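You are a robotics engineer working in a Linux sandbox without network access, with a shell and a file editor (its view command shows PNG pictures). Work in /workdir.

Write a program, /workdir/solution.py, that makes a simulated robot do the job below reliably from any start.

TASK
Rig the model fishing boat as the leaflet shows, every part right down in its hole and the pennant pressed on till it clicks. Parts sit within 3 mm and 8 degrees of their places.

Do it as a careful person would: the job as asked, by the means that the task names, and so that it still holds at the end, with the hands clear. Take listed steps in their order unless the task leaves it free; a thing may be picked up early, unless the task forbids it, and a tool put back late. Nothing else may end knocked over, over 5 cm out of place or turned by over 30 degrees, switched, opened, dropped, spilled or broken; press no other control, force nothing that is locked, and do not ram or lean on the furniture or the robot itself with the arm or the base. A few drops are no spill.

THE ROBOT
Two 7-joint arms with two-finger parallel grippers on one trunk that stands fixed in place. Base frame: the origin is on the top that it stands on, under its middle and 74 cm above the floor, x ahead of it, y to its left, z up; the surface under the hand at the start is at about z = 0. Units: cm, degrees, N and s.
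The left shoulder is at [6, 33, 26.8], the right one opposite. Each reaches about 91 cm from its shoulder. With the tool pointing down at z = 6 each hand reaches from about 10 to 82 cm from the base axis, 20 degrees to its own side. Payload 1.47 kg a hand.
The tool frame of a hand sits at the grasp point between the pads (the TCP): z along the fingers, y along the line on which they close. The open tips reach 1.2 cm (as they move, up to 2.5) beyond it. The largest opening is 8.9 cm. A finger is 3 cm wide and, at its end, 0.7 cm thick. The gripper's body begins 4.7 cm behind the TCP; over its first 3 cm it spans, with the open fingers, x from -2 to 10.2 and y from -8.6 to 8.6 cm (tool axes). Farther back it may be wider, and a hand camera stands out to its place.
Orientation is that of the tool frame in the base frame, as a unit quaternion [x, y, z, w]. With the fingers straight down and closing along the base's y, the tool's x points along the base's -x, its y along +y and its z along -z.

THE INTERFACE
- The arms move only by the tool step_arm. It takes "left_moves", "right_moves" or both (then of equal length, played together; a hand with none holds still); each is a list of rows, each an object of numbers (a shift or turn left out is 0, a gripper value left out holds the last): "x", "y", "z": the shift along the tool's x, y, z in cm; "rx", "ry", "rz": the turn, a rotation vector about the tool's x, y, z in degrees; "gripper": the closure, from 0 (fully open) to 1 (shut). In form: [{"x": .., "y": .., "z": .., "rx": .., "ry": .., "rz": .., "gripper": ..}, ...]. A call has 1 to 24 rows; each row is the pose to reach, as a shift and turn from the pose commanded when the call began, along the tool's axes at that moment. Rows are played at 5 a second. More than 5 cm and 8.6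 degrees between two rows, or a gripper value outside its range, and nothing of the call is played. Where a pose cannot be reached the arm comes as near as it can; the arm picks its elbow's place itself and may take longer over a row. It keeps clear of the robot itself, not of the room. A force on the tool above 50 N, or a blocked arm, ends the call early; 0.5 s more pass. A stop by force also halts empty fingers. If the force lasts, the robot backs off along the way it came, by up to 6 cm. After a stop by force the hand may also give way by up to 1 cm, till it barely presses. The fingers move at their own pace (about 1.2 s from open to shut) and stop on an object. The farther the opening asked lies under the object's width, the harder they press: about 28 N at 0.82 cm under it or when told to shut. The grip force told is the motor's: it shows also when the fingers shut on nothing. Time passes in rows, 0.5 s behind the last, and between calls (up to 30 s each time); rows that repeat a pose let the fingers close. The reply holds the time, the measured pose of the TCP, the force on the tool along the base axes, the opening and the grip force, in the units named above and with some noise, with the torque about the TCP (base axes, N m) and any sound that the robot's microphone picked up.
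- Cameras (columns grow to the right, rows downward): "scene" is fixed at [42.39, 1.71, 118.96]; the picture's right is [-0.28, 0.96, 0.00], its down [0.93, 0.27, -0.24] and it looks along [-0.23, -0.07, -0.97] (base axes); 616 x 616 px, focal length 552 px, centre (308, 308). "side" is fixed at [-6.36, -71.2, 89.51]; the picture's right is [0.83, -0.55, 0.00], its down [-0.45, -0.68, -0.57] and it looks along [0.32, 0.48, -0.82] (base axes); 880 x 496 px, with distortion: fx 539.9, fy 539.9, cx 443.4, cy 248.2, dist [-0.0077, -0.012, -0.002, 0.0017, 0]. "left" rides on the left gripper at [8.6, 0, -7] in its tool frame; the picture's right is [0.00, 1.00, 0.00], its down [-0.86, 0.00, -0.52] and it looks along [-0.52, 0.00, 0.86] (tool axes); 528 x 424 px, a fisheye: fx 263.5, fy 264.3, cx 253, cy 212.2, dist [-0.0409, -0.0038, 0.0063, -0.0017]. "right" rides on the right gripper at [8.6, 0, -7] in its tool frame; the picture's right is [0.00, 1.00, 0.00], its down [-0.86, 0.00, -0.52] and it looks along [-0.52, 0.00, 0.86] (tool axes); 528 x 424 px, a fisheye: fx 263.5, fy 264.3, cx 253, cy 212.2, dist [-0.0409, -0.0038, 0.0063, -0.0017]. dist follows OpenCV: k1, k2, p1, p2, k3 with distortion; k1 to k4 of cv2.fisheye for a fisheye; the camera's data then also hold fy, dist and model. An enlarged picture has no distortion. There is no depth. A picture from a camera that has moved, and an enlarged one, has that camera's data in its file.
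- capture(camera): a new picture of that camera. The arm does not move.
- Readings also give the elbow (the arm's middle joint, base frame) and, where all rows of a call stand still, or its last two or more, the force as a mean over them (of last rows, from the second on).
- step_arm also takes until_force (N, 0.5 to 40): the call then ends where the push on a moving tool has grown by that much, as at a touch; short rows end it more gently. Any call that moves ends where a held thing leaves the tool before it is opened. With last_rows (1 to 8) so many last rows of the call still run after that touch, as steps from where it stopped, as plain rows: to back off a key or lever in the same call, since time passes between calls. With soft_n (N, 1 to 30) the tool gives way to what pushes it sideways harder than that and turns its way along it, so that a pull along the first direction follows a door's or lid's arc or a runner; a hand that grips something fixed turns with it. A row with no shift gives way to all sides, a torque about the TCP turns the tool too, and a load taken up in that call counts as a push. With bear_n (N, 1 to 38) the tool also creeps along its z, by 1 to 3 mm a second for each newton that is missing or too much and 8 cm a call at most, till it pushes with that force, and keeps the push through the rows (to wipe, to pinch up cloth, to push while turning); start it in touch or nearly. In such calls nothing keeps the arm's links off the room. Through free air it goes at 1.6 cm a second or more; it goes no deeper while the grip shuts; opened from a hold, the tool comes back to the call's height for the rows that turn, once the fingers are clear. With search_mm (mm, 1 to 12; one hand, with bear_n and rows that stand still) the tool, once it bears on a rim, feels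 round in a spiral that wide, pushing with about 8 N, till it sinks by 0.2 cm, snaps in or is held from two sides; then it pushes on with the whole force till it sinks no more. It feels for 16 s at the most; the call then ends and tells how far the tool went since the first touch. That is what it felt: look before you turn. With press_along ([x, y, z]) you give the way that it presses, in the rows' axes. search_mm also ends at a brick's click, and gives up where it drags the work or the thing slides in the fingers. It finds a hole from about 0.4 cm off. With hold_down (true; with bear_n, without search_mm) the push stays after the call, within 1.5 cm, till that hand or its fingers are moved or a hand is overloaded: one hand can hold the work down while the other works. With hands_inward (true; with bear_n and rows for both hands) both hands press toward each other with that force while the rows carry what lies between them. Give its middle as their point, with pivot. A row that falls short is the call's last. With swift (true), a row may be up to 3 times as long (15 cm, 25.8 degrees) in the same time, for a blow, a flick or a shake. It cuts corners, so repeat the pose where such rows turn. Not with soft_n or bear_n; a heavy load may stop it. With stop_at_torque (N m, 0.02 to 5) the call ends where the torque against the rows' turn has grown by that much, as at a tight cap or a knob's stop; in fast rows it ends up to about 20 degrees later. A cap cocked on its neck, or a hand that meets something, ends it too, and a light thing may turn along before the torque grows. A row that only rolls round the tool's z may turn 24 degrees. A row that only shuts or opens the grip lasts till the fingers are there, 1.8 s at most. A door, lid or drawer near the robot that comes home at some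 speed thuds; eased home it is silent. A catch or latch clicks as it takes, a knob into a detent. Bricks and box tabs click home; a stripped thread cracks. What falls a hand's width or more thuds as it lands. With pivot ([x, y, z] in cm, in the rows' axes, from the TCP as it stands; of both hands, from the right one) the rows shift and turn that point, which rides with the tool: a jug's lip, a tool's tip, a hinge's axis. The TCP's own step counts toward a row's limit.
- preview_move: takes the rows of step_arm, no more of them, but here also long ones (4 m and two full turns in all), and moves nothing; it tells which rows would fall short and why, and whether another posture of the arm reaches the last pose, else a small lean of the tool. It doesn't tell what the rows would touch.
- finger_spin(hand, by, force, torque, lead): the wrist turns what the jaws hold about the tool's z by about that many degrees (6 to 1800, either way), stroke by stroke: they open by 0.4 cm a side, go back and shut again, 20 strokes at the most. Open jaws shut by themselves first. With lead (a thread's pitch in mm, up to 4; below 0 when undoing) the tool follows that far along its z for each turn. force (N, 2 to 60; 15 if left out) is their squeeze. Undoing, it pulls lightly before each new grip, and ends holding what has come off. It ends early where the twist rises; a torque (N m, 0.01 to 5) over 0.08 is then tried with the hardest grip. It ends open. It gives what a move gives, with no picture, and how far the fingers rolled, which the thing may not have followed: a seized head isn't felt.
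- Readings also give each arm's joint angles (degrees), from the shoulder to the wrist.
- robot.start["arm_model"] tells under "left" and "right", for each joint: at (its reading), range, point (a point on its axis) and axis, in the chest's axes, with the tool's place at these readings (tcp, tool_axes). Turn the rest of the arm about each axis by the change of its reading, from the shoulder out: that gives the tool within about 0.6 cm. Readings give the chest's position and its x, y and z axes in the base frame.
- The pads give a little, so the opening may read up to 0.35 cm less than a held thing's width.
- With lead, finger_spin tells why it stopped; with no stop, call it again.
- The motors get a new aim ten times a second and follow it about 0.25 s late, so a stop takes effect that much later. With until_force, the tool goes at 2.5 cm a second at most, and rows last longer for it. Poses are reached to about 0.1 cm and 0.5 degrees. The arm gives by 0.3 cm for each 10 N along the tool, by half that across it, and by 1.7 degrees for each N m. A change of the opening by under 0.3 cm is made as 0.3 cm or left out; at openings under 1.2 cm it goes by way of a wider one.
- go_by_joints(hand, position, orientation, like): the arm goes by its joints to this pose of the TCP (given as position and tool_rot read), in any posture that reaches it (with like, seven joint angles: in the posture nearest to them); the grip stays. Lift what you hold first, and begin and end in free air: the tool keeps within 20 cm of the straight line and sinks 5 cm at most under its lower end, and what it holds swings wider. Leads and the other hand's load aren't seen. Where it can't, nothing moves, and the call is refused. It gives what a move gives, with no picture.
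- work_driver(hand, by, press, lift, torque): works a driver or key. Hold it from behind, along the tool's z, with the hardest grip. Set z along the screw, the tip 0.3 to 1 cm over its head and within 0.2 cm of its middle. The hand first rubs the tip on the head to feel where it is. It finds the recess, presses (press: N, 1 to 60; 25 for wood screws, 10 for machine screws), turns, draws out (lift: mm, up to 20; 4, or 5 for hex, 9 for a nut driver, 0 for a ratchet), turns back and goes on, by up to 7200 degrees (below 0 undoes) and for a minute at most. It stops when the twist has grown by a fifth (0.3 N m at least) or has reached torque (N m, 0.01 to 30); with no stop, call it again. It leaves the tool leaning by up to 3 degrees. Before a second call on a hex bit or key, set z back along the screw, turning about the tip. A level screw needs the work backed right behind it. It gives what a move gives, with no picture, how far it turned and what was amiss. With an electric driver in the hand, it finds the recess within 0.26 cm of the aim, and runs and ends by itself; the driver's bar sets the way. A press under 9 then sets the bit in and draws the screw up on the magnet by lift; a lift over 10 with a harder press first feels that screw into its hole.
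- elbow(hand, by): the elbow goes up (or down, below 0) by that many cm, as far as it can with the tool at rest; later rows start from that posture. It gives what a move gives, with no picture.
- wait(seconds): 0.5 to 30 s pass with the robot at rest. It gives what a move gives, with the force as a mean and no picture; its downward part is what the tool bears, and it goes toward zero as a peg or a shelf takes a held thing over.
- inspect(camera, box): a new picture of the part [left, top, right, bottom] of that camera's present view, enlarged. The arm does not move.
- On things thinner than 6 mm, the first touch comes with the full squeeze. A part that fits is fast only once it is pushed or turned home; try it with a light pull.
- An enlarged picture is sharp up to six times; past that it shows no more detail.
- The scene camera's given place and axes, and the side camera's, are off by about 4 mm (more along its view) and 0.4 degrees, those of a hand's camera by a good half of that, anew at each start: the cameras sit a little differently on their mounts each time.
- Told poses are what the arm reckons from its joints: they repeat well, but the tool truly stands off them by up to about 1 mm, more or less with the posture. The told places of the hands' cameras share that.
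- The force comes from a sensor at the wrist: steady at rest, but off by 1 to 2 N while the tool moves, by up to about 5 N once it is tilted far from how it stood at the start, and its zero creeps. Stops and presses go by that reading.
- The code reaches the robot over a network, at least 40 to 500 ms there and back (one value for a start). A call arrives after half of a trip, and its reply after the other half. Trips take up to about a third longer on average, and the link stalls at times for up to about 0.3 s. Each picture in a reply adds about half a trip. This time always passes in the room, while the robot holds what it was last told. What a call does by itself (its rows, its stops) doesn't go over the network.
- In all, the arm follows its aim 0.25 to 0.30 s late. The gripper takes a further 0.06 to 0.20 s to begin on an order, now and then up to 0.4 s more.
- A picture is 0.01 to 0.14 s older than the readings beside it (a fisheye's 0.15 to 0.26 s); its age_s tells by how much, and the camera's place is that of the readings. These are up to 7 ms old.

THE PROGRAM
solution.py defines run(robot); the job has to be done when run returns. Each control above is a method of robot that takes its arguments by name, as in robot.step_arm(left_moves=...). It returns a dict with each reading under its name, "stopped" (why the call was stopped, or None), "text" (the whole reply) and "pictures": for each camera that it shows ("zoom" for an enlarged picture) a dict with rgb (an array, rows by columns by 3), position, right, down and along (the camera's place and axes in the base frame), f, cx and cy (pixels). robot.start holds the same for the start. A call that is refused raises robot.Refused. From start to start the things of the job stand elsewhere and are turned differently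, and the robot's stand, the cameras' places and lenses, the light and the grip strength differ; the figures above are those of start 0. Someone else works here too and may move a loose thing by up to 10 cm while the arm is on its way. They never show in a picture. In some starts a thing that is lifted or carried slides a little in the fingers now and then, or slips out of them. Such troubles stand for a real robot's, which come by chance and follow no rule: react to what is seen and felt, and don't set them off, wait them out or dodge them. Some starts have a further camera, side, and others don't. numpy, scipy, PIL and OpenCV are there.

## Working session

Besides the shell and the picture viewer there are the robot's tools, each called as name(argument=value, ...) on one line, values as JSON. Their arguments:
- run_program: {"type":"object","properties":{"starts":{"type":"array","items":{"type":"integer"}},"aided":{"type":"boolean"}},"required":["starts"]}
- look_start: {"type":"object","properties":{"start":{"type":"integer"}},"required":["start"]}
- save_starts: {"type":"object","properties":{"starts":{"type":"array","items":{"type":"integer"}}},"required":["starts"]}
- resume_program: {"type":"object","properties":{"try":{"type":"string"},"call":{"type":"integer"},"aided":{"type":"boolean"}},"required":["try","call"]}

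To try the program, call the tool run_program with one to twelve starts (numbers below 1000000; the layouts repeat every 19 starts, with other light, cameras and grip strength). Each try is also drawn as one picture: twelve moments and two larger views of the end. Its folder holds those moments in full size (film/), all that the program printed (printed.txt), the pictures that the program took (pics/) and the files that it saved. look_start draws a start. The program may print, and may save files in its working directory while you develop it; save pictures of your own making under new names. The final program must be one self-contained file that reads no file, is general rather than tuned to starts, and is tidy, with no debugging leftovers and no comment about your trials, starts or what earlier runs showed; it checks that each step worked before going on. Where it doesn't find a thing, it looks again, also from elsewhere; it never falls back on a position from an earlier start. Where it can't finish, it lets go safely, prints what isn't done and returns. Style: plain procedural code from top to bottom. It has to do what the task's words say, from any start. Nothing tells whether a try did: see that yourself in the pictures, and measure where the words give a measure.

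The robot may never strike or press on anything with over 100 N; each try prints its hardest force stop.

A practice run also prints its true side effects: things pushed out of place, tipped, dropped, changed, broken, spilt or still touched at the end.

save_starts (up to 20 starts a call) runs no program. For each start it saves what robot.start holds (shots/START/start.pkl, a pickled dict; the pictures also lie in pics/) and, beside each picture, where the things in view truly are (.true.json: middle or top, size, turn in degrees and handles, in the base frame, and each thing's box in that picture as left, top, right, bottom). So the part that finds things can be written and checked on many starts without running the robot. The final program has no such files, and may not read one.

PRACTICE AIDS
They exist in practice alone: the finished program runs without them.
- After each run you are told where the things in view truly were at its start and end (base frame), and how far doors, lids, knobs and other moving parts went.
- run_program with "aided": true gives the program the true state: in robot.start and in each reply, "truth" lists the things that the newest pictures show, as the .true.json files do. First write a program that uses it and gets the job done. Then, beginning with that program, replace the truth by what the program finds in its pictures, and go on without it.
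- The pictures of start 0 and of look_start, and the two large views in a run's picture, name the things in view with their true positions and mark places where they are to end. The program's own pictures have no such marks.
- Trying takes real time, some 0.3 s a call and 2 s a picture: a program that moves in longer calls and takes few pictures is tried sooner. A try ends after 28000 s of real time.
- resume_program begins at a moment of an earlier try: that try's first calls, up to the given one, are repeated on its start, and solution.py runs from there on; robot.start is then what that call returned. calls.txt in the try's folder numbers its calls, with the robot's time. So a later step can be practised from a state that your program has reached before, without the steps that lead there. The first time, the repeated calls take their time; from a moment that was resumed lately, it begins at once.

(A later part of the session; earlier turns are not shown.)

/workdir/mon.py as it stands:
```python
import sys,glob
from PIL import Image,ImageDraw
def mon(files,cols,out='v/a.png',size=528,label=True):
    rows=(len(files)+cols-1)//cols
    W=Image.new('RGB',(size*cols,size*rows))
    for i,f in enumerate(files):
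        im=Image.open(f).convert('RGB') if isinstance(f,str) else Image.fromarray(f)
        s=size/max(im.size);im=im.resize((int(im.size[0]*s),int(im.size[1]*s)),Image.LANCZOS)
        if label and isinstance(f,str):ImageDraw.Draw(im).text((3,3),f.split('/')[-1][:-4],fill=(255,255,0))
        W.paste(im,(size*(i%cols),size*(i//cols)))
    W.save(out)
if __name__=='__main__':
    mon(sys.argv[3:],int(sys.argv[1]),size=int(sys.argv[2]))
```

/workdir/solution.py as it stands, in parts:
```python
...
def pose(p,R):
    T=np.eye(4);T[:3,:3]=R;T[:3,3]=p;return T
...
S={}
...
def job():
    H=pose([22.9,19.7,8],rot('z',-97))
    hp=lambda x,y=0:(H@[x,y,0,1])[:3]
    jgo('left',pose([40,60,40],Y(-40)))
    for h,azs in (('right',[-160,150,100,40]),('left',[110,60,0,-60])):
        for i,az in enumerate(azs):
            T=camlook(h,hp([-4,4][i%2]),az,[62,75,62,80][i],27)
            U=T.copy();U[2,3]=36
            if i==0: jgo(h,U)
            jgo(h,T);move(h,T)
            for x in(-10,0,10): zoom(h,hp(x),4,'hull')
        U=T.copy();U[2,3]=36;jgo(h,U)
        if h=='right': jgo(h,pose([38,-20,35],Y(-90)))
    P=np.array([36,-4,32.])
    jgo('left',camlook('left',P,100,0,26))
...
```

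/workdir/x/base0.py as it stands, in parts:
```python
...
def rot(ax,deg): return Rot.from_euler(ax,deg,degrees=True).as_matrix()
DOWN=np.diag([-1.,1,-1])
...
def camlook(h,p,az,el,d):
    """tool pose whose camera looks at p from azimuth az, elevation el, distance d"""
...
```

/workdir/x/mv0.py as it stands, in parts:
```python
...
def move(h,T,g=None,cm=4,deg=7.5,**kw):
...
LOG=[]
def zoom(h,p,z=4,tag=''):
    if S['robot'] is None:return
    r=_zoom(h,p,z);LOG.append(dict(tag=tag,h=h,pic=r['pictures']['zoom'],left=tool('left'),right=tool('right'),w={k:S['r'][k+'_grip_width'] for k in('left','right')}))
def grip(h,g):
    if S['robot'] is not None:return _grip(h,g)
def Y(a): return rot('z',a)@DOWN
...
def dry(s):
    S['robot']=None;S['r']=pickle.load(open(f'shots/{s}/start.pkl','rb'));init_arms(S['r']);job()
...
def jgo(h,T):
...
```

run_program(starts=[15])

```text
start 15: the program crashed; ended at 5 s after 3 calls; force stops 0; side effects: none; picture: runs/005_start15/film.png
truly, at the start (base frame, cm): model boat hull middle [22.9, 19.7, 4.0], turned -97.0 degrees; red mainsail middle [46.7, 60.4, 11.1], turned -71.0 degrees; white jib middle [41.2, 59.2, 8.8], turned -71.0 degrees; yellow mizzen sail middle [37.0, 54.5, 8.2], turned -71.0 degrees; fishing pole middle [28.8, 61.5, 9.8], turned -71.0 degrees; fishing pole middle [34.0, 63.3, 9.8], turned -71.0 degrees; deckhouse middle [44.3, -0.2, 1.9], turned 177.0 degrees; hatch cover middle [31.0, -1.5, 1.2], turned -174.0 degrees; windlass middle [39.8, 14.8, 1.6], turned 180.0 degrees; little cask middle [41.9, -4.6, 1.8], turned 179.0 degrees; rudder middle [32.2, 51.5, 5.1], turned -71.0 degrees; tiller middle [14.5, -9.7, 3.1], turned -101.0 degrees; blue pennant middle [13.1, -16.5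, 3.4], turned -101.0 degrees; leaflet middle [59.9, 20.7, 13.3], turned -89.0 degrees; sail rack middle [38.3, 58.4, 1.2], turned -71.0 degrees; brown gift bottle middle [39.0, -29.5, 8.3], turned -76.0 degrees
truly, at the end (base frame, cm): model boat hull middle [22.9, 19.7, 4.0], turned -97.0 degrees; red mainsail middle [46.7, 60.4, 11.1], turned -71.0 degrees; white jib middle [41.2, 59.2, 8.8], turned -71.0 degrees; yellow mizzen sail middle [37.0, 54.5, 8.2], turned -71.0 degrees; fishing pole middle [28.8, 61.5, 9.8], turned -71.0 degrees; fishing pole middle [34.0, 63.3, 9.8], turned -71.0 degrees; deckhouse middle [44.3, -0.2, 1.9], turned 177.0 degrees; hatch cover middle [31.0, -1.5, 1.2], turned -174.0 degrees; windlass middle [39.8, 14.8, 1.6], turned 180.0 degrees; little cask middle [41.9, -4.6, 1.8], turned 179.0 degrees; rudder middle [32.2, 51.5, 5.1], turned -71.0 degrees; tiller middle [14.5, -9.7, 3.1], turned -101.0 degrees; blue pennant middle [13.1, -16.5, 3.4], turned -101.0 degrees; sail rack middle [38.3, 58.4, 1.2], turned -71.0 degrees
jgo left [40. 60. 40.] err [-0.05  0.    0.05] [ 0.19  0.18 -0.24] [-14.   5.  -8. -19.  -2.  14. -62.] [-0.8  0.1  0.9 -0.1 -0.1  0.2  0.2] 2.1 None 1.3 clock: 2.1
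jgo right [19.2 22.1 36. ] err [ 0.06  0.09 -0.02] [ 0.17  0.25 -0.3 ] [ 46.  13. -11. -24.   4.  13.  15.] [ 2.1  0.4 -2.9 -0.6  1.2  0.4 -0.9] 4.8 None 1.7 clock: 4.8
Traceback (most recent call last):
  File "solution.py", line 120, in run
    S['robot']=robot;S['r']=robot.start;init_arms(robot.start);job();finish()
                                                               ~~~^^
  File "solution.py", line 147, in job
    jgo(h,T);move(h,T)
    ~~~^^^^^
  File "solution.py", line 135, in jgo
    S['r']=r=S['robot'].go_by_joints(hand=h,position=T[:3,3].tolist(),orientation=Rot.from_matrix(T[:3,:3]).as_quat().tolist(),like=q.tolist())
             ~~~~~~~~~~~~~~~~~~~~~~~^^^^^^^^^^^^^^^^^^^^^^^^^^^^^^^^^^^^^^^^^^^^^^^^^^^^^^^^^^^^^^^^^^^^^^^^^^^^^^^^^^^^^^^^^^^^^^^^^^^^^^^^^^^
Refused: it found no way there; nothing moved
```

```bash
cd /workdir; python3 - <<'E'
s=open('solution.py').read()
s=s.replace("(('right',[-160,150,100,40])","(('right',[-160,150,100,30])").replace("hp([-4,4][i%2]),az,[62,75,62,80][i],27)","hp([4,2,2,0][i] if h=='right' else [2,4,-2,0][i]),az,[85,80,70,70][i],28)")
s=s.replace("jgo('left',pose([40,60,40],Y(-40)))","jgo('left',pose([36,64,40],Y(-40)))")
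old=s[s.index("    S['r']=r=S['robot'].go_by_joints"):].split('\n')[0]
new="    try:\n    "+old+"\n    except S['robot'].Refused as e:\n        print('REFUSED',h,T[:3,3],e);return move(h,T)"
open('solution.py','w').write(s.replace(old,new))
m=open('x/mv0.py').read();open('x/mv0.py','w').write(m.replace(old,new))
E
python3 -c "import solution;solution.dry(15)"
```

```text
jtight left [23.4 15.6 25.8] [ 53. -24.   0. 134.  -8.  95. 164.]
tight left [23.4 15.6 25.8] [ 53. -24.   0. 134.  -8.  95. 164.]
tight right [14.5 -9.7  8. ] [ 70. -30.  -0. 172.   0.  38.  -9.]
tight right [14.5 -9.7  5. ] [ 70. -22.  -0. 173.   0.  29.  -9.]
tight right [14.5 -9.7 15. ] [ 70. -42.  -0. 165.   0.  56.  -9.]
tight right [14.5 -9.7  6.5] [ 70. -26.  -0. 173.   0.  34.  -9.]
tight right [14.5 -9.7  5. ] [ 70. -22.  -0. 173.   0.  29.  -9.]
tight right [14.5 -9.7 20. ] [ 70. -46.   0. 159.   0.  67.  -9.]
```

run_program(starts=[15])

```text
start 15: the program ran to its end; ended at 290 s after 202 calls; force stops 0; side effects: none; picture: runs/006_start15/film.png
truly, at the start (base frame, cm): model boat hull middle [22.9, 19.7, 4.0], turned -97.0 degrees; red mainsail middle [46.7, 60.4, 11.1], turned -71.0 degrees; white jib middle [41.2, 59.2, 8.8], turned -71.0 degrees; yellow mizzen sail middle [37.0, 54.5, 8.2], turned -71.0 degrees; fishing pole middle [28.8, 61.5, 9.8], turned -71.0 degrees; fishing pole middle [34.0, 63.3, 9.8], turned -71.0 degrees; deckhouse middle [44.3, -0.2, 1.9], turned 177.0 degrees; hatch cover middle [31.0, -1.5, 1.2], turned -174.0 degrees; windlass middle [39.8, 14.8, 1.6], turned 180.0 degrees; little cask middle [41.9, -4.6, 1.8], turned 179.0 degrees; rudder middle [32.2, 51.5, 5.1], turned -71.0 degrees; tiller middle [14.5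, -9.7, 3.1], turned -101.0 degrees; blue pennant middle [13.1, -16.5, 3.4], turned -101.0 degrees; leaflet middle [59.9, 20.7, 13.3], turned -89.0 degrees; sail rack middle [38.3, 58.4, 1.2], turned -71.0 degrees; brown gift bottle middle [39.0, -29.5, 8.3], turned -76.0 degrees
truly, at the end (base frame, cm): model boat hull middle [22.9, 19.7, 4.0], turned -97.0 degrees; red mainsail middle [46.7, 60.4, 11.1], turned -71.0 degrees; white jib middle [41.2, 59.2, 8.8], turned -71.0 degrees; yellow mizzen sail middle [37.0, 54.5, 8.2], turned -71.0 degrees; fishing pole middle [28.8, 61.5, 9.8], turned -71.0 degrees; fishing pole middle [34.0, 63.3, 9.8], turned -71.0 degrees; deckhouse middle [44.3, -0.2, 1.9], turned 177.0 degrees; hatch cover middle [35.7, -5.1, 1.2], turned 170.0 degrees; windlass middle [39.8, 14.7, 1.6], turned -180.0 degrees; little cask middle [42.0, -4.6, 1.8], turned 178.0 degrees; rudder middle [32.2, 51.5, 5.1], turned -71.0 degrees; tiller middle [14.5, -9.7, 3.1], turned -101.0 degrees; blue pennant middle [13.1, -16.5, 3.4], turned -101.0 degrees; fittings rack middle [20.7, -14.4, 1.7], turned -101.0 degrees; brown gift bottle middle [22.0, -29.5, 8.3], turned -100.0 degrees; brown gift bottle middle [30.5, -29.5, 8.3], turned -88.0 degrees
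] [-0.3, 0.0, 0.0] 284.6
STOP stopped in row 4 (right hand): the force on the tool changed by as much as was asked; the commanded pose now lies on the row's line, as far along as the tool got
move right [14.5 -9.7  5. ] err [-0.03 -0.    0.02] [ 0.09  0.07 -0.2 ] [68.1, -22.0, 2.5, 173.0, 1.6, 29.0, -9.8] [-0.4, -0.1, 0.0] 286.6
grip 0.7 2.72 0.0
move right [14.5 -9.7 20. ] err [ 0.02 -0.01 -0.04] [-0.09 -0.07  0.29] [67.4, -45.9, 2.2, 159.0, 1.8, 66.8, -11.1] [-0.4, 0.4, -0.1] 289.7
----------
```

```bash
cd /workdir; grep -E 'STOP|REFUSE|grip' runs/006_start15/printed.txt | cut -c1-70 | sed 's/  */ /g' | tr '\n' ';'; cat > lg.py <<'E'
import pickle,sys
from mon import mon
import cv2
def load(r): return pickle.load(open(f'runs/{r}/log.pkl','rb'))
if __name__=='__main__':
    L=load(sys.argv[1]);ims=[]
    for i in eval(sys.argv[4]):
        im=L[i]['pic']['rgb'].copy()
        if len(sys.argv)>5: im=im[::-1,::-1].copy()
        cv2.putText(im,f"{i} {L[i]['tag']}",(4,18),0,.6,(255,255,0),2);ims.append(im)
    mon(ims,int(sys.argv[2]),size=int(sys.argv[3]))
E
python3 -c "
from lg import *
print([(i,l['tag']) for i,l in enumerate(load('006_start15'))][22:])"; python3 lg.py 006_start15 6 330 "[24+7*k+j for k in range(5) for j in (1,2,3,5,6,0)]" f
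```

```text
grip 1 3.52 27.3;STOP stopped in row 3 (right hand): the force on the tool changed by a;grip 0.35 5.73 0.0;grip 1 3.58 27.7;grip 0.35 5.79 0.1;grip 1 1.82 28.5;STOP stopped in row 4 (right hand): the force on the tool changed by a;grip 0.65 3.07 0.0;grip 1 1.41 27.9;grip 0.45 4.86 0.1;grip 1 1.79 27.7;STOP stopped in row 4 (right hand): the force on the tool changed by a;grip 0.7 2.72 0.0;[(22, 'hull'), (23, 'hull'), (24, 'dh_top'), (25, 'dh'), (26, 'dh'), (27, 'dh'), (28, 'dh'), (29, 'dh'), (30, 'dh_own'), (31, 'hc_top'), (32, 'hc'), (33, 'hc'), (34, 'hc'), (35, 'hc'), (36, 'hc'), (37, 'hc_own'), (38, 'ck_top'), (39, 'ck'), (40, 'ck'), (41, 'ck'), (42, 'ck'), (43, 'ck'), (44, 'ck_own'), (45, 'wl_top'), (46, 'wl'), (47, 'wl'), (48, 'wl'), (49, 'wl'), (50, 'wl'), (51, 'wl_own'), (52, 'til_top'), (53, 'til'), (54, 'til'), (55, 'til'), (56, 'til'), (57, 'til'), (58, 'til_own')]
```

View /workdir/v/a.png

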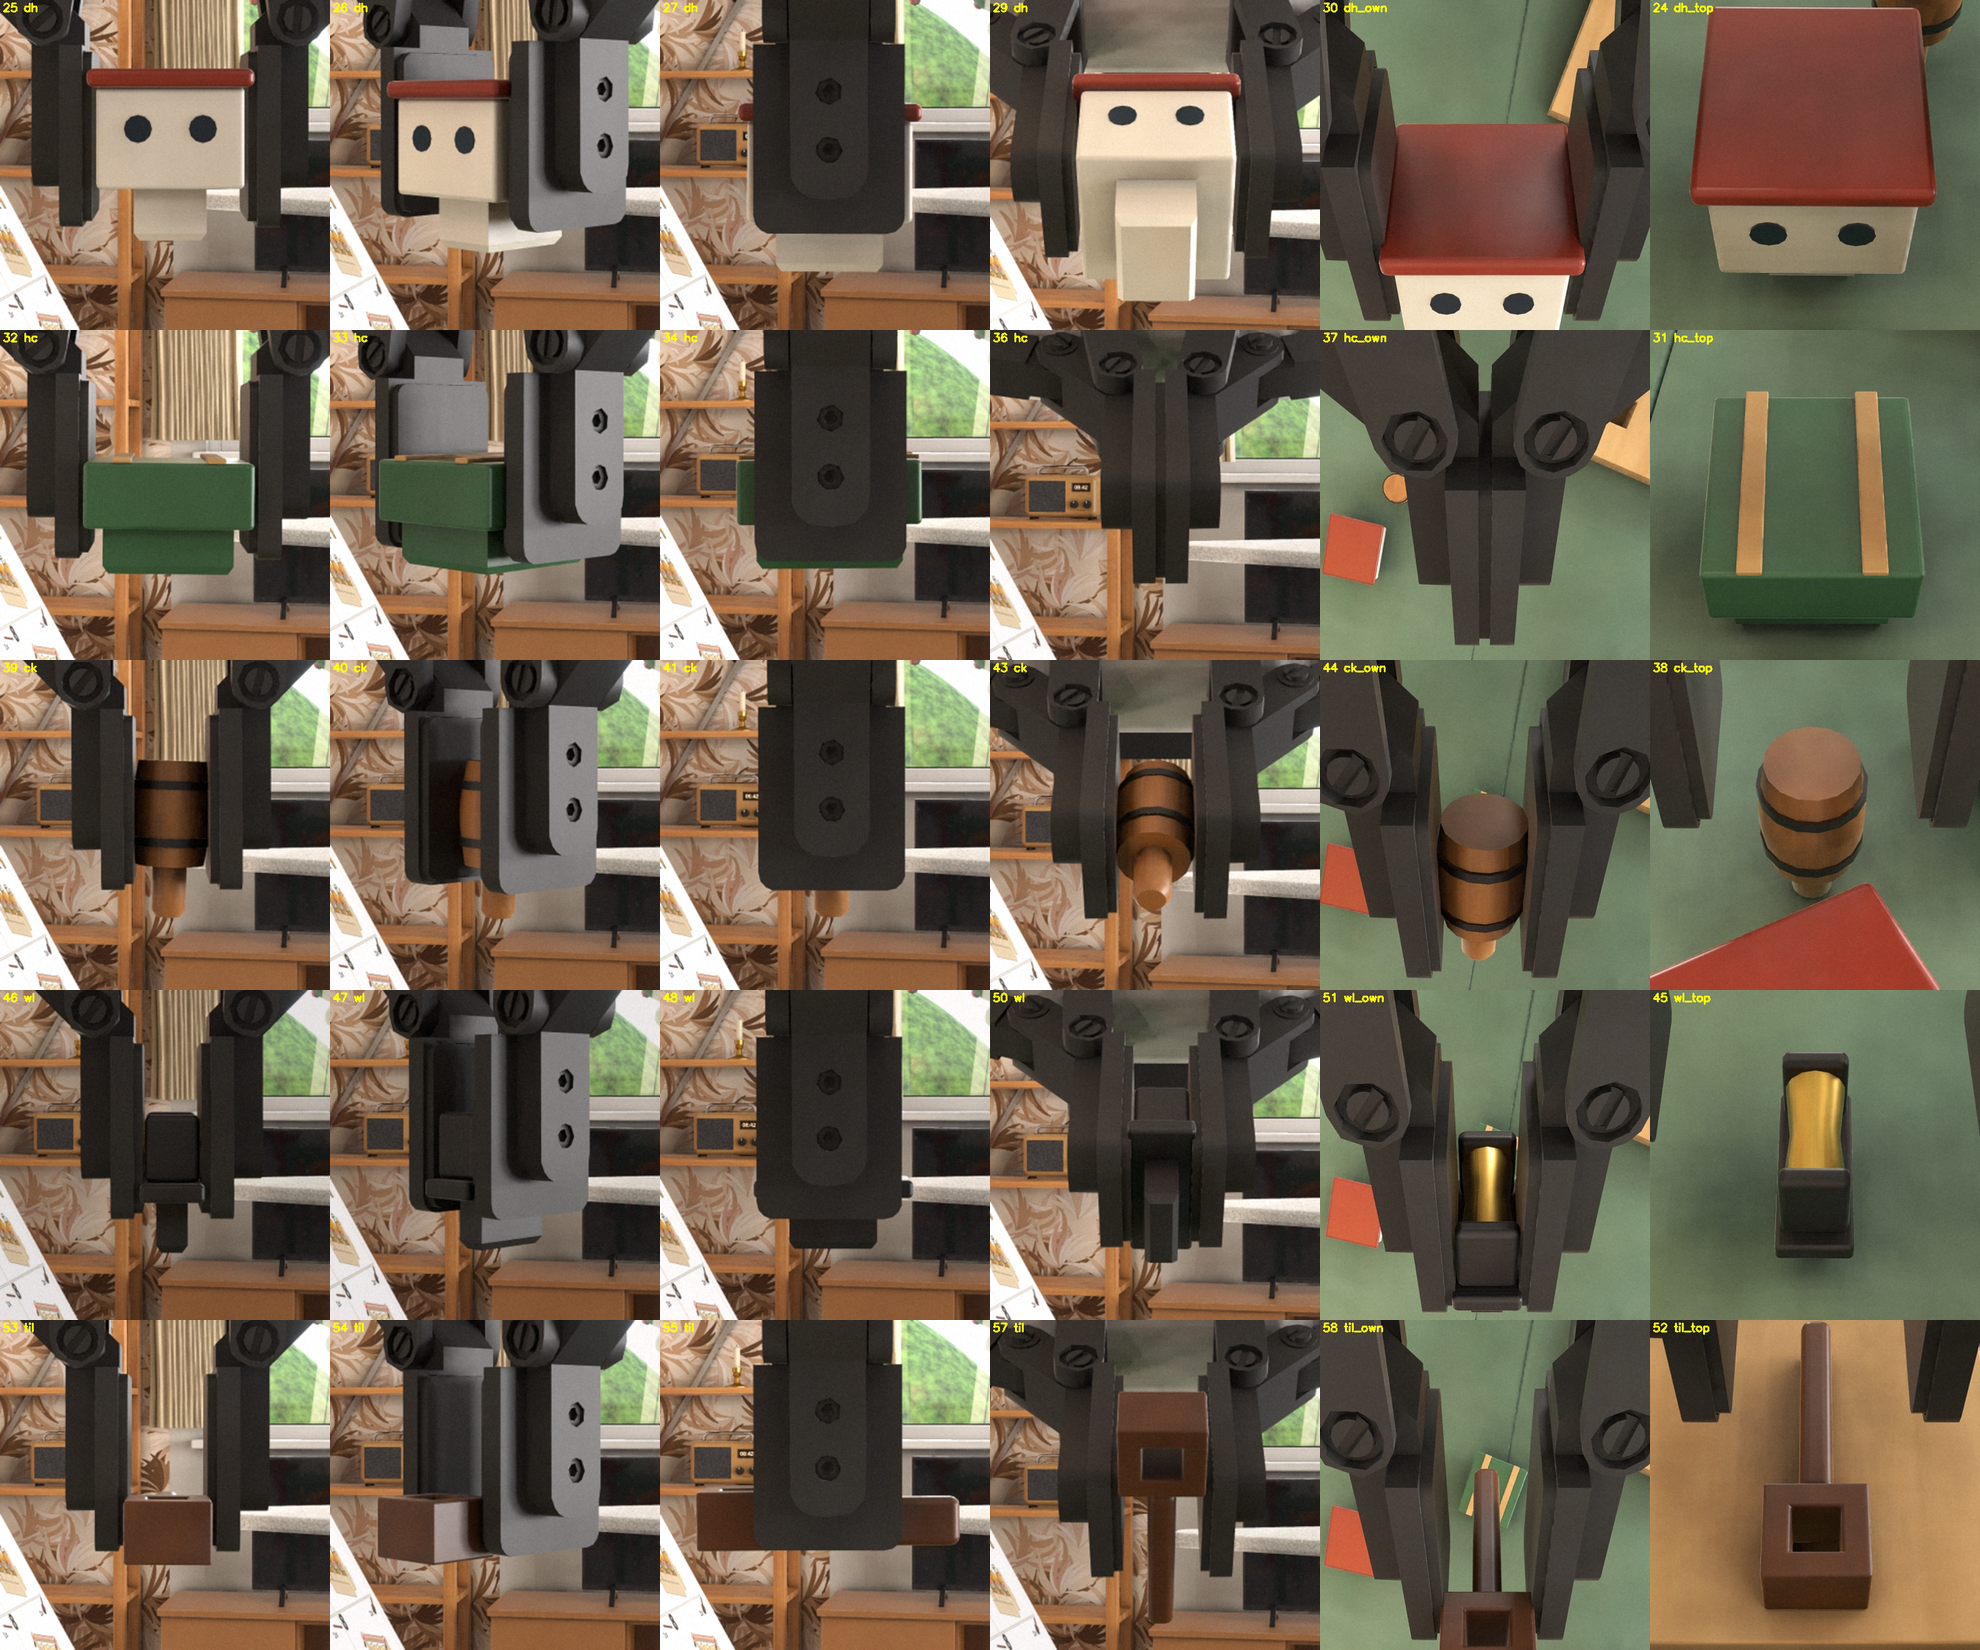

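```bash
cd /workdir; cat x/base0.py x/kin0.py x/mv0.py - > solution.py <<'E'
def shot(tag):
    if S['robot'] is None:return
    for c in ('scene','side'):
        LOG.append(dict(tag=tag,h=c,pic=S['robot'].capture(camera=c)['pictures'][c],q={k:S['r'][k+'_joint angles'] for k in('left','right')},w={k:S['r'][k+'_grip_width'] for k in('left','right')}))
def job():
    K=pose([38.3,58.4,0],rot('z',-71))
    kp=lambda x,y,z:(K@[x,y,z,1])[:3]
    jgo('left',pose([40,56,42],Y(-40)))
    jgo('right',pose([38,-10,35],Y(-90)))
    main=[('main',kp(1,8.5,12),2.6),('main',kp(6.5,8.5,20),6),('main',kp(6.5,8.5,4),6)]
    jib=[('jib',kp(0,3,9),3),('jib',kp(0,3,4),6)]
    miz=[('miz',kp(3.3,-2.5,9),3.5)]
    rud=[('rud',kp(4.5,-8,6),5)]
    pol=[('pol',kp(-6,-5,10),3)]
    for c,az,el,d,l in [(kp(0,-3,9),215,40,32,rud+miz+pol+jib+main[:1]),(kp(3,-3,9),245,25,30,rud+miz+pol+jib+main),(kp(3,0,9),289,35,30,rud+miz+pol+jib+main),(kp(3,3,9),335,40,30,rud+jib+main),(kp(0,6,11),19,25,27,main+jib),(kp(0,0,10),70,35,30,main+jib+pol+rud),(kp(0,-3,10),150,35,30,jib+miz+pol+rud)]:
        T=camlook('left',c,az,el,d)
        if az==215: continue
        U=T.copy();U[2,3]=36
        jgo('left',U);jgo('left',T);move('left',T)
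        print(az,np.round(np.linalg.inv(K)@T[:,3],1))
        for n,p,z in l: zoom('left',p,z,n)
        if az in(289,19):shot('arm')
        jgo('left',U)
    T=camlook('left',kp(0,-3,9),190,40,32);jgo('left',T);move('left',T)
    for n,p,z in rud+miz+pol+jib: zoom('left',p,z,n)
    jgo('left',pose([36,50,40],Y(-280)))
    P=np.array([36,-6,26.])
    jgo('left',pose([36,30,40],Y(-80)))
    jgo('left',camlook('left',P+[0,0,8],100,0,32))
    jgo('right',pose(P,Y(-80)));move('right',pose(P,Y(-80)))
    for g in (0,.4,.7,.9):
        grip('right',g);zoom('left',P+[0,0,8],2.7,'grip')
    shot('arm')
    for a in (-170,-260):
        jgo('right',pose(P,Y(a)));move('right',pose(P,Y(a)));zoom('left',P+[0,0,10],2,'grip')
    jgo('right',pose([40,-40,36],Y(-170)));shot('arm')
    c=[12.82,-17.92]
    jgo('left',pose([30,-5,25],Y(-150)))
    for az,el in((-11,25),(40,35),(79,45)):
        T=camlook('left',c+[3.4],az,el,19);jgo('left',T);move('left',T);zoom('left',[13.1,-16.5,3.4],6,'pen');zoom('left',[14.5,-9.7,3.1],5,'til')
    jgo('left',pose(c+[12],Y(-101)));move('left',pose(c+[5.2],Y(-101)),.7,cm=1,until_force=8);grip('left',1)
    move('left',pose(c+[5.5],Y(-101)),cm=.1);move('left',pose(c+[12],Y(-101)),cm=1);zoom('left',c+[10.5],4,'pen_own');zoom('left',c+[3],6,'stud')
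    P=np.array([36,0,26.])
    jgo('left',pose(P,Y(-190)))
    jgo('right',camlook('right',P,-80,0,26))
    for R in (Y(-170),Y(-80),rot('z',-80)@rot('y',-60)@DOWN):
        jgo('left',pose(P,R));move('left',pose(P,R));zoom('right',P+R[:,2]*2,7,'pen_held')
    shot('arm')
E
python3 -c "import solution;solution.dry(15)"
```

```text
jtight left [29.6 40.  20.7] [ 12. -63.   0. 172. -36.  67. -90.]
tight left [29.6 40.  20.7] [ 12. -63.   0. 172. -36.  67. -90.]
245 [ 14.6 -14.2  20.7   1. ]
289 [16.9  0.  23.3  1. ]
335 [11.7 12.  24.4  1. ]
numpy/linalg/_linalg.py:2431: RuntimeWarning: invalid value encountered in det
  r = _umath_linalg.det(a, signature=signature)
Traceback (most recent call last):
  File "<string>", line 1, in <module>
    import solution;solution.dry(15)
                    ~~~~~~~~~~~~^^^^
  File "/workdir/solution.py", line 122, in dry
    S['robot']=None;S['r']=pickle.load(open(f'shots/{s}/start.pkl','rb'));init_arms(S['r']);job()
                                                                                            ~~~^^
  File "/workdir/solution.py", line 159, in job
    jgo('left',U);jgo('left',T);move('left',T)
    ~~~^^^^^^^^^^
  File "/workdir/solution.py", line 129, in jgo
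    for p in path(fk(h,q)[0],T,0,5,10): q=ik(h,p,q,W=W6)
                                          ~~^^^^^^^^^^^^
  File "/workdir/solution.py", line 71, in ik
    e=np.r_[(T[:3,3]-F[:3,3])/30,Rot.from_matrix(T[:3,:3]@F[:3,:3].T).as_rotvec()]
                                 ~~~~~~~~~~~~~~~^^^^^^^^^^^^^^^^^^^^^
  File "scipy/spatial/transform/_rotation.pyx", line 1159, in scipy.spatial.transform._rotation.Rotation.from_matrix
numpy.linalg.LinAlgError: SVD did not converge
```

```bash
cd /workdir; sed -i 's/(kp(0,6,11),19,25,27/(kp(0,2,11),19,38,27/; s/245,25,30/255,25,30/; s/70,35,30/80,42,28/' solution.py; python3 -c "import solution;solution.dry(15)" 2>&1 | tail -20 | cut -c1-200
```

```text
255 [ 16.4 -12.   20.7   1. ]
289 [16.9  0.  23.3  1. ]
335 [11.7 12.  24.4  1. ]
19 [-0.  12.7 24.1  1. ]
80 [-9.2  5.1 24.5  1. ]
150 [-10.5 -12.1  24.3   1. ]
tight left [ 12.8 -17.9   5.2] [ 82.  23.  -0. 118.  -0.  39. 161.]
tight left [ 12.8 -17.9   5.5] [ 82.  23.  -0. 118.  -0.  39. 161.]
tight left [ 12.8 -17.9  12. ] [ 82.  16.  -0. 116.  -0.  48. 161.]
```

run_program(starts=[15])

```text
start 15: the program crashed; ended at 134 s after 120 calls; force stops 0; side effects: none; picture: runs/007_start15/film.png
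truly, at the start (base frame, cm): model boat hull middle [22.9, 19.7, 4.0], turned -97.0 degrees; red mainsail middle [46.7, 60.4, 11.1], turned -71.0 degrees; white jib middle [41.2, 59.2, 8.8], turned -71.0 degrees; yellow mizzen sail middle [37.0, 54.5, 8.2], turned -71.0 degrees; fishing pole middle [28.8, 61.5, 9.8], turned -71.0 degrees; fishing pole middle [34.0, 63.3, 9.8], turned -71.0 degrees; deckhouse middle [44.3, -0.2, 1.9], turned 177.0 degrees; hatch cover middle [31.0, -1.5, 1.2], turned -174.0 degrees; windlass middle [39.8, 14.8, 1.6], turned 180.0 degrees; little cask middle [41.9, -4.6, 1.8], turned 179.0 degrees; rudder middle [32.2, 51.5, 5.1], turned -71.0 degrees; tiller middle [14.5, -9.7, 3.1], turned -101.0 degrees; blue pennant middle [13.1, -16.5, 3.4], turned -101.0 degrees; leaflet middle [59.9, 20.7, 13.3], turned -89.0 degrees; sail rack middle [38.3, 58.4, 1.2], turned -71.0 degrees; brown gift bottle middle [39.0, -29.5, 8.3], turned -76.0 degrees
truly, at the end (base frame, cm): model boat hull middle [22.9, 19.7, 4.0], turned -97.0 degrees; red mainsail middle [46.7, 60.4, 11.1], turned -71.0 degrees; white jib middle [41.2, 59.2, 8.8], turned -71.0 degrees; yellow mizzen sail middle [37.0, 54.5, 8.2], turned -71.0 degrees; fishing pole middle [28.8, 61.5, 9.8], turned -71.0 degrees; fishing pole middle [34.0, 63.3, 9.8], turned -71.0 degrees; deckhouse middle [44.3, -0.2, 1.9], turned 177.0 degrees; hatch cover middle [31.0, -1.5, 1.2], turned -174.0 degrees; windlass middle [39.8, 14.8, 1.6], turned 180.0 degrees; little cask middle [41.9, -4.6, 1.8], turned 179.0 degrees; rudder middle [32.2, 51.5, 5.1], turned -71.0 degrees; tiller middle [14.5, -9.7, 3.1], turned -101.0 degrees; blue pennant middle [13.2, -16.6, 3.4], turned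 -106.0 degrees; fittings rack middle [20.7, -14.4, 1.7], turned -101.0 degrees; brown gift bottle middle [22.0, -29.5, 8.3], turned -100.0 degrees; brown gift bottle middle [30.5, -29.5, 8.3], turned -88.0 degrees
 -0.1  0.4  0.2  0. ] 111.8 None 1.4 clock: 111.8
move left [ 18.9 -19.1  10.4] err [-0.01  0.05  0.03] [ 0.1  -0.22  0.42] [64.5, 35.5, 0.7, 89.8, 27.0, 77.3, 43.1] [-0.1, 0.5, 0.9] 113.0
jgo left [ 16.5 -14.8  11.4] err [-0.04  0.   -0.01] [0.08 0.23 0.04] [  6. -26.  -1.  40.  10. -39.  39.] [-2.6  0.1  2.7 -0.1 -1.  -0.1  0.8] 115.7 None 1.4 clock: 115.7
move left [ 16.5 -14.8  11.4] err [-0.   -0.03 -0.03] [ 0.1  -0.24 -0.11] [73.6, 9.3, -2.8, 129.2, 37.3, 38.9, 81.9] [0.5, -0.2, 0.3] 116.8
jgo left [ 13.5 -14.6  12.1] err [ 0.02 -0.05 -0.03] [-0.03 -0.16 -0.36] [  6.  -5.   3.   7. -27. -11.  68.] [-4.5 -0.2  4.5  0.2 -0.5 -0.2  0.6] 120.1 None 1.4 clock: 120.1
move left [ 13.5 -14.6  12.1] err [-0.04  0.04  0.05] [ 0.04 -0.16  0.21] [84.6, 3.9, -4.5, 135.8, 11.0, 27.8, 150.2] [0.3, -0.1, 0.2] 121.2
REFUSED left [ 12.82 -17.92  12.  ] it found no way there; nothing moved
move left [ 12.8 -17.9  12. ] err [-1.33  0.02  0.17] [-0.22  5.31  0.2 ] [85.8, 10.8, -4.6, 124.1, 4.3, 40.3, 157.3] [-0.3, -0.6, 0.8] 123.7
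move left [ 12.8 -17.9   5.2] err [-0.2  -0.08  1.58] [0.23 1.52 0.13] [82.5, 20.1, -0.4, 119.9, 0.7, 38.5, 160.7] [0.3, -0.1, 0.8] 126.8
grip 1 0.0 22.1
move left [ 12.8 -17.9   5.5] err [-0.18 -0.07  1.18] [0.23 1.52 0.13] [67.2, 20.9, 15.4, 119.8, -8.3, 38.8, 167.1] [0.6, -0.3, 3.1] 131.1
Traceback (most recent call last):
  File "solution.py", line 120, in run
    S['robot']=robot;S['r']=robot.start;init_arms(robot.start);job();finish()
                                                               ~~~^^
  File "solution.py", line 182, in job
    move('left',pose(c+[5.5],Y(-101)),cm=.1);move('left',pose(c+[12],Y(-101)),cm=1);zoom('left',c+[10.5],4,'pen_own');zoom('left',c+[3],6,'stud')
                                             ~~~~^^^^^^^^^^^^^^^^^^^^^^^^^^^^^^^^^^
  File "solution.py", line 104, in move
    S['r']=r=S['robot'].step_arm(**{h+'_moves':[row(Ai@p,g) for p in ps[i:i+24]]},**kw)
             ~~~~~~~~~~~~~~~~~~~^^^^^^^^^^^^^^^^^^^^^^^^^^^^^^^^^^^^^^^^^^^^^^^^^^^^^^^
Refused: row 1 steps farther than a row can; nothing moved
```

```bash
cd /workdir; ls runs/007_start15/pics/*.png | sed 's/.*\///; s/.png//' | tr '\n' ' '; f=($(ls runs/007_start15/pics/*zoom.png)); python3 mon.py 5 400 ${f[0]} ${f[1]} ${f[2]} ${f[3]} ${f[5]} ${f[6]} ${f[19]} ${f[20]} ${f[21]} ${f[28]} ${f[34]} ${f[36]} ${f[37]} ${f[39]} ${f[41]} ${f[42]} ${f[44]} ${f[45]} ${f[47]} ${f[49]}
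```

```text
000_left 000_right 000_scene 000_side 007_zoom 008_zoom 009_zoom 010_zoom 011_zoom 012_zoom 014_zoom 015_zoom 021_zoom 022_zoom 023_zoom 024_zoom 025_zoom 026_zoom 027_zoom 028_zoom 029_scene 030_side 036_zoom 037_zoom 038_zoom 039_zoom 040_zoom 041_zoom 048_zoom 049_zoom 050_zoom 051_zoom 052_zoom 053_scene 054_side 060_zoom 061_zoom 062_zoom 063_zoom 064_zoom 065_zoom 066_zoom 072_zoom 073_zoom 075_zoom 076_zoom 077_zoom 082_zoom 083_zoom 084_zoom 085_zoom 086_zoom 096_zoom 098_zoom 100_zoom 103_zoom 104_scene 105_side 108_zoom 112_zoom 115_scene 116_side 121_zoom 122_zoom 125_zoom 126_zoom 130_zoom 131_zoom 
```

View /workdir/v/a.png

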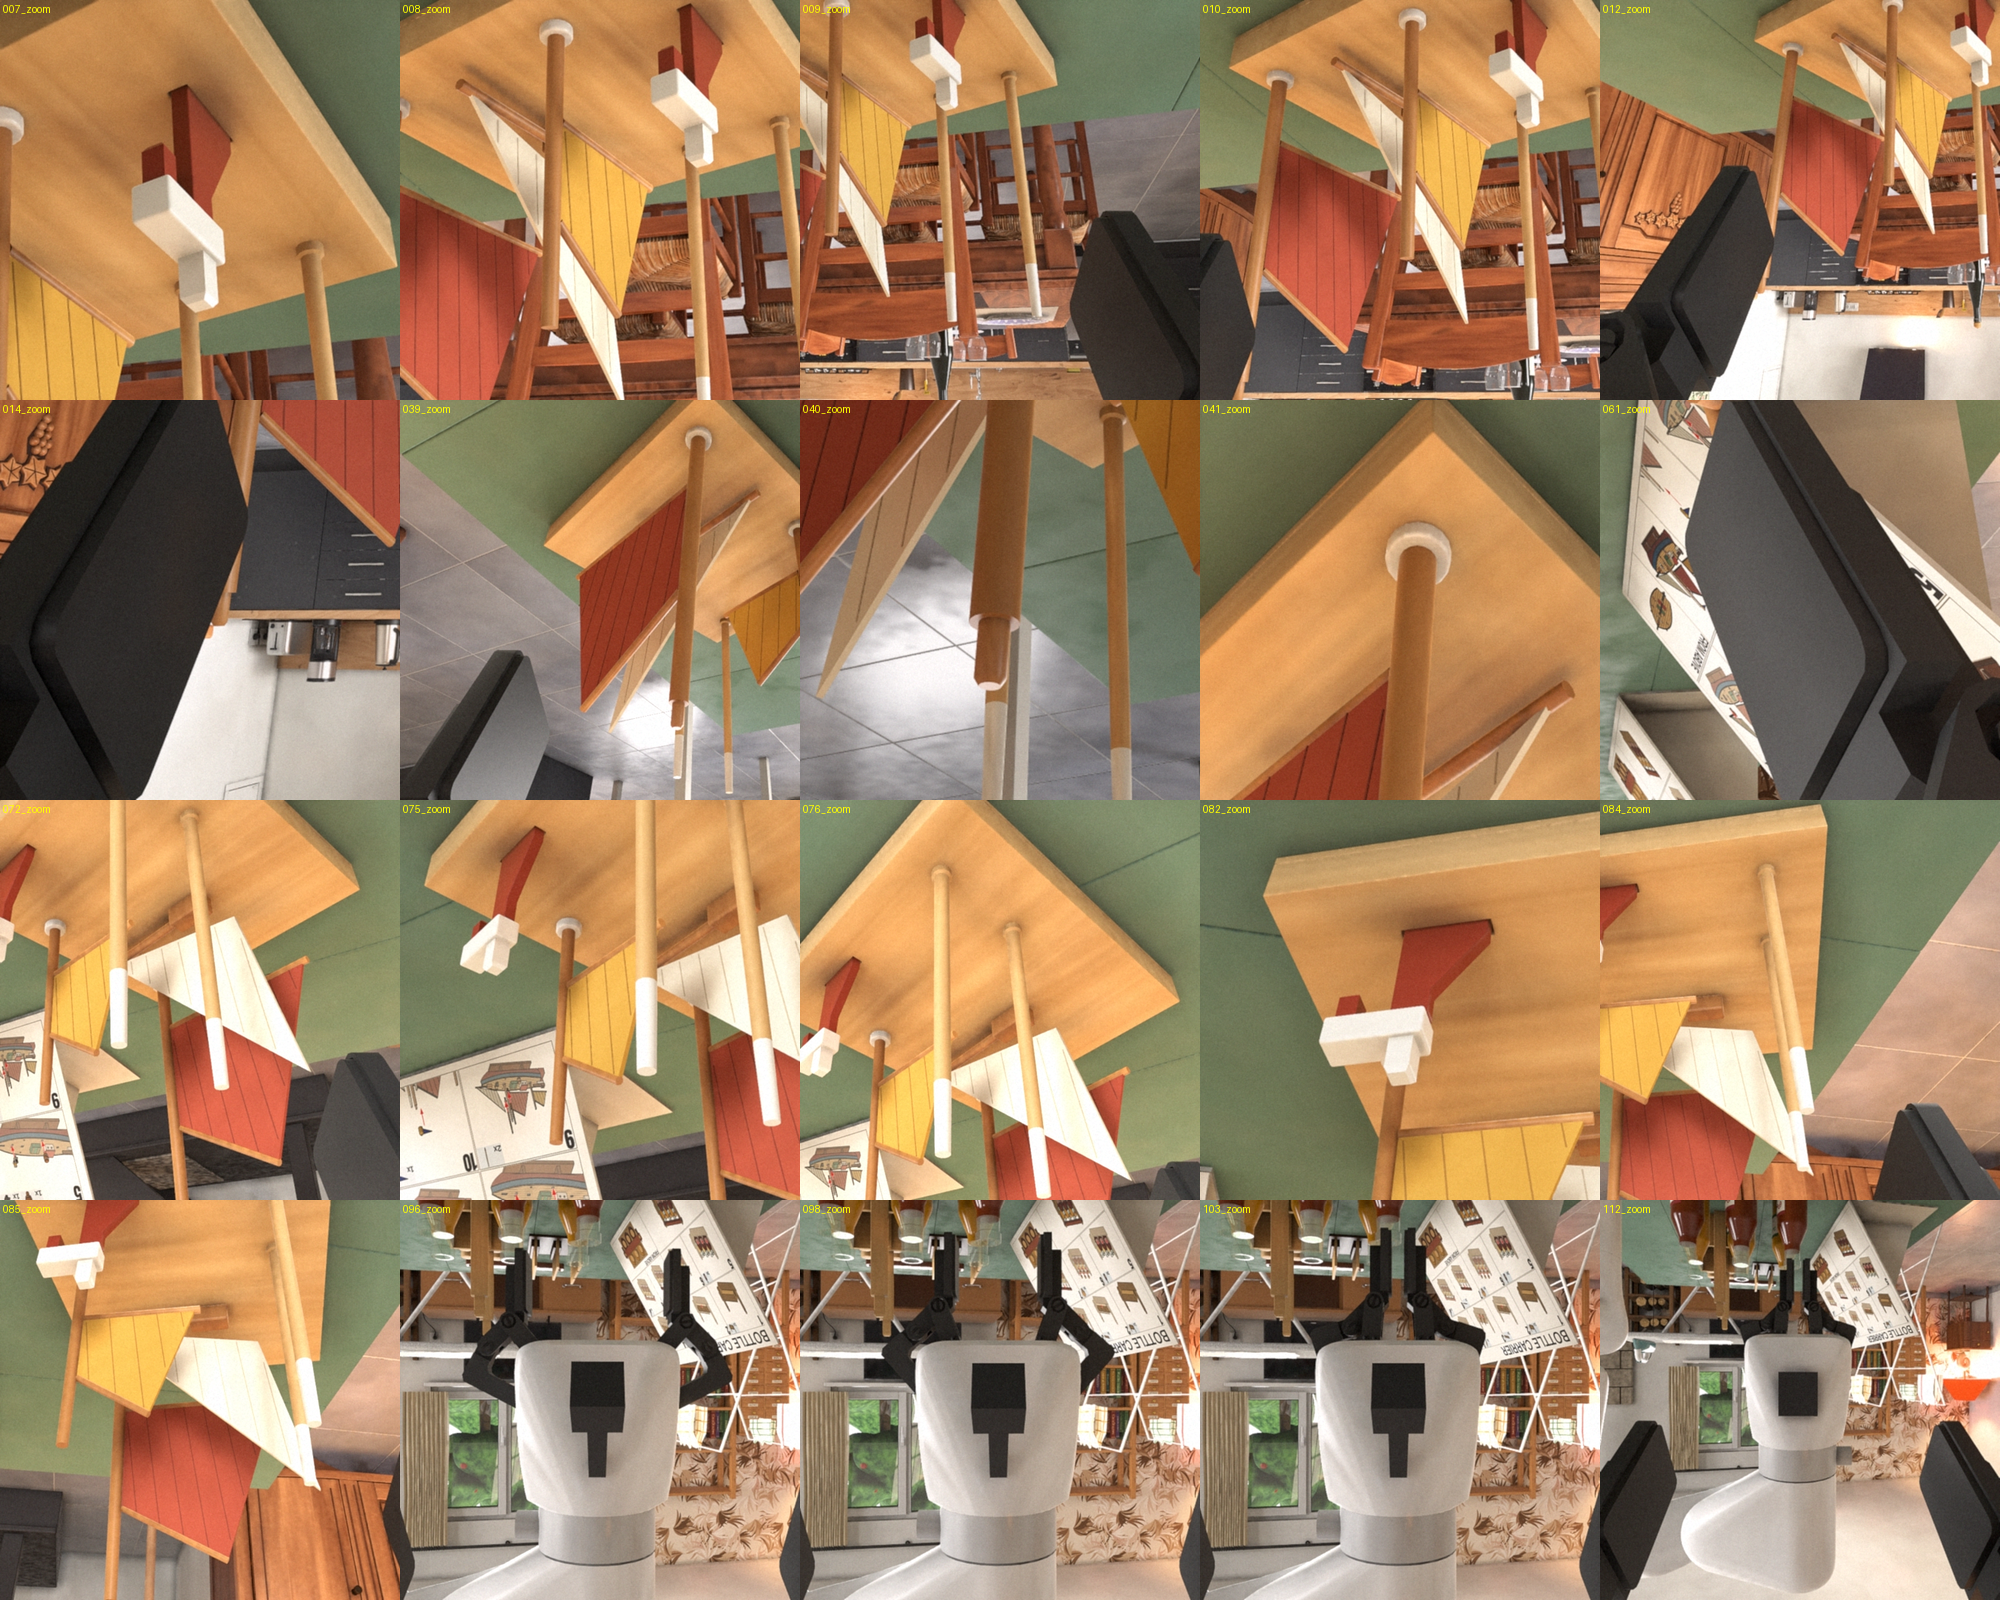

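```bash
cd /workdir; cat > x/geo.py <<'E'
import numpy as np, cv2, json, pickle, glob
from PIL import Image
from scipy.spatial.transform import Rotation as Rot
np.set_printoptions(precision=3,suppress=True,linewidth=200)
def pose(p,R=np.eye(3)):
    T=np.eye(4);T[:3,:3]=R;T[:3,3]=p;return T
def rot(ax,deg): return Rot.from_euler(ax,deg,degrees=True).as_matrix()
def loadpic(f):
    d=json.load(open(f[:-4]+'.json'));d['rgb']=np.array(Image.open(f).convert('RGB'));return d
def campose(p): return pose(p['position'],np.array([p['right'],p['down'],p['along']]).T)
def proj(p,X,C=None):
    C=campose(p) if C is None else C
    q=(X-C[:3,3])@C[:3,:3]
    return np.stack([p['cx']+p['f']*q[...,0]/q[...,2],p['cy']+p.get('fy',p['f'])*q[...,1]/q[...,2]],-1)
def ortho(p,T,xr,yr,s,C=None,grid=1):
    xs=np.arange(xr[0],xr[1],1/s);ys=np.arange(yr[1],yr[0],-1/s)
    X,Y=np.meshgrid(xs,ys);P=np.stack([X,Y,0*X],-1)@T[:3,:3].T+T[:3,3]
    uv=proj(p,P,C).astype(np.float32)-.5
    im=cv2.remap(p['rgb'],uv[...,0],uv[...,1],cv2.INTER_LINEAR)
    return gridon(im,xr,yr,s,grid) if grid else im
def gridon(im,xr,yr,s,g=1):
    for x in np.arange(np.ceil(xr[0]),xr[1],g):
        cv2.putText(im,f'{x:g}',(int((x-xr[0])*s)-6,12),0,.4,(0,255,255),1)
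        for y in np.arange(np.ceil(yr[0]),yr[1],g):
            cv2.circle(im,(int(round((x-xr[0])*s)),int(round((yr[1]-y)*s))),1,(0,255,255),-1)
    for y in np.arange(np.ceil(yr[0]),yr[1],g): cv2.putText(im,f'{y:g}',(0,int((yr[1]-y)*s)+4),0,.4,(0,255,255),1)
    return im
E
cat > t.py <<'E'
from x.geo import *
from lg import load
L=load('006_start15');H=pose([22.9,19.7,8],rot('z',-97))
xr,yr,s=(-17.5,17.5),(-6.5,6.5),52
a=[ortho(L[i]['pic'],H,xr,yr,s,grid=0) for i in (0,1,2)]
im=a[1]
for b in (a[0],a[2]): m=cv2.erode((im.sum(2)>0).astype(np.uint8),np.ones((5,5)))==0;im[m]=b[m]
im=gridon(im,xr,yr,s)
w=im.shape[1]//4
row=np.hstack([cv2.resize(L[i]['pic']['rgb'],(w,w)) for i in (6,9,11,21)])
Image.fromarray(np.vstack([im[:,:4*w],row])).save('v/a.png')
E
python3 t.py
```

```text
(no output)
```

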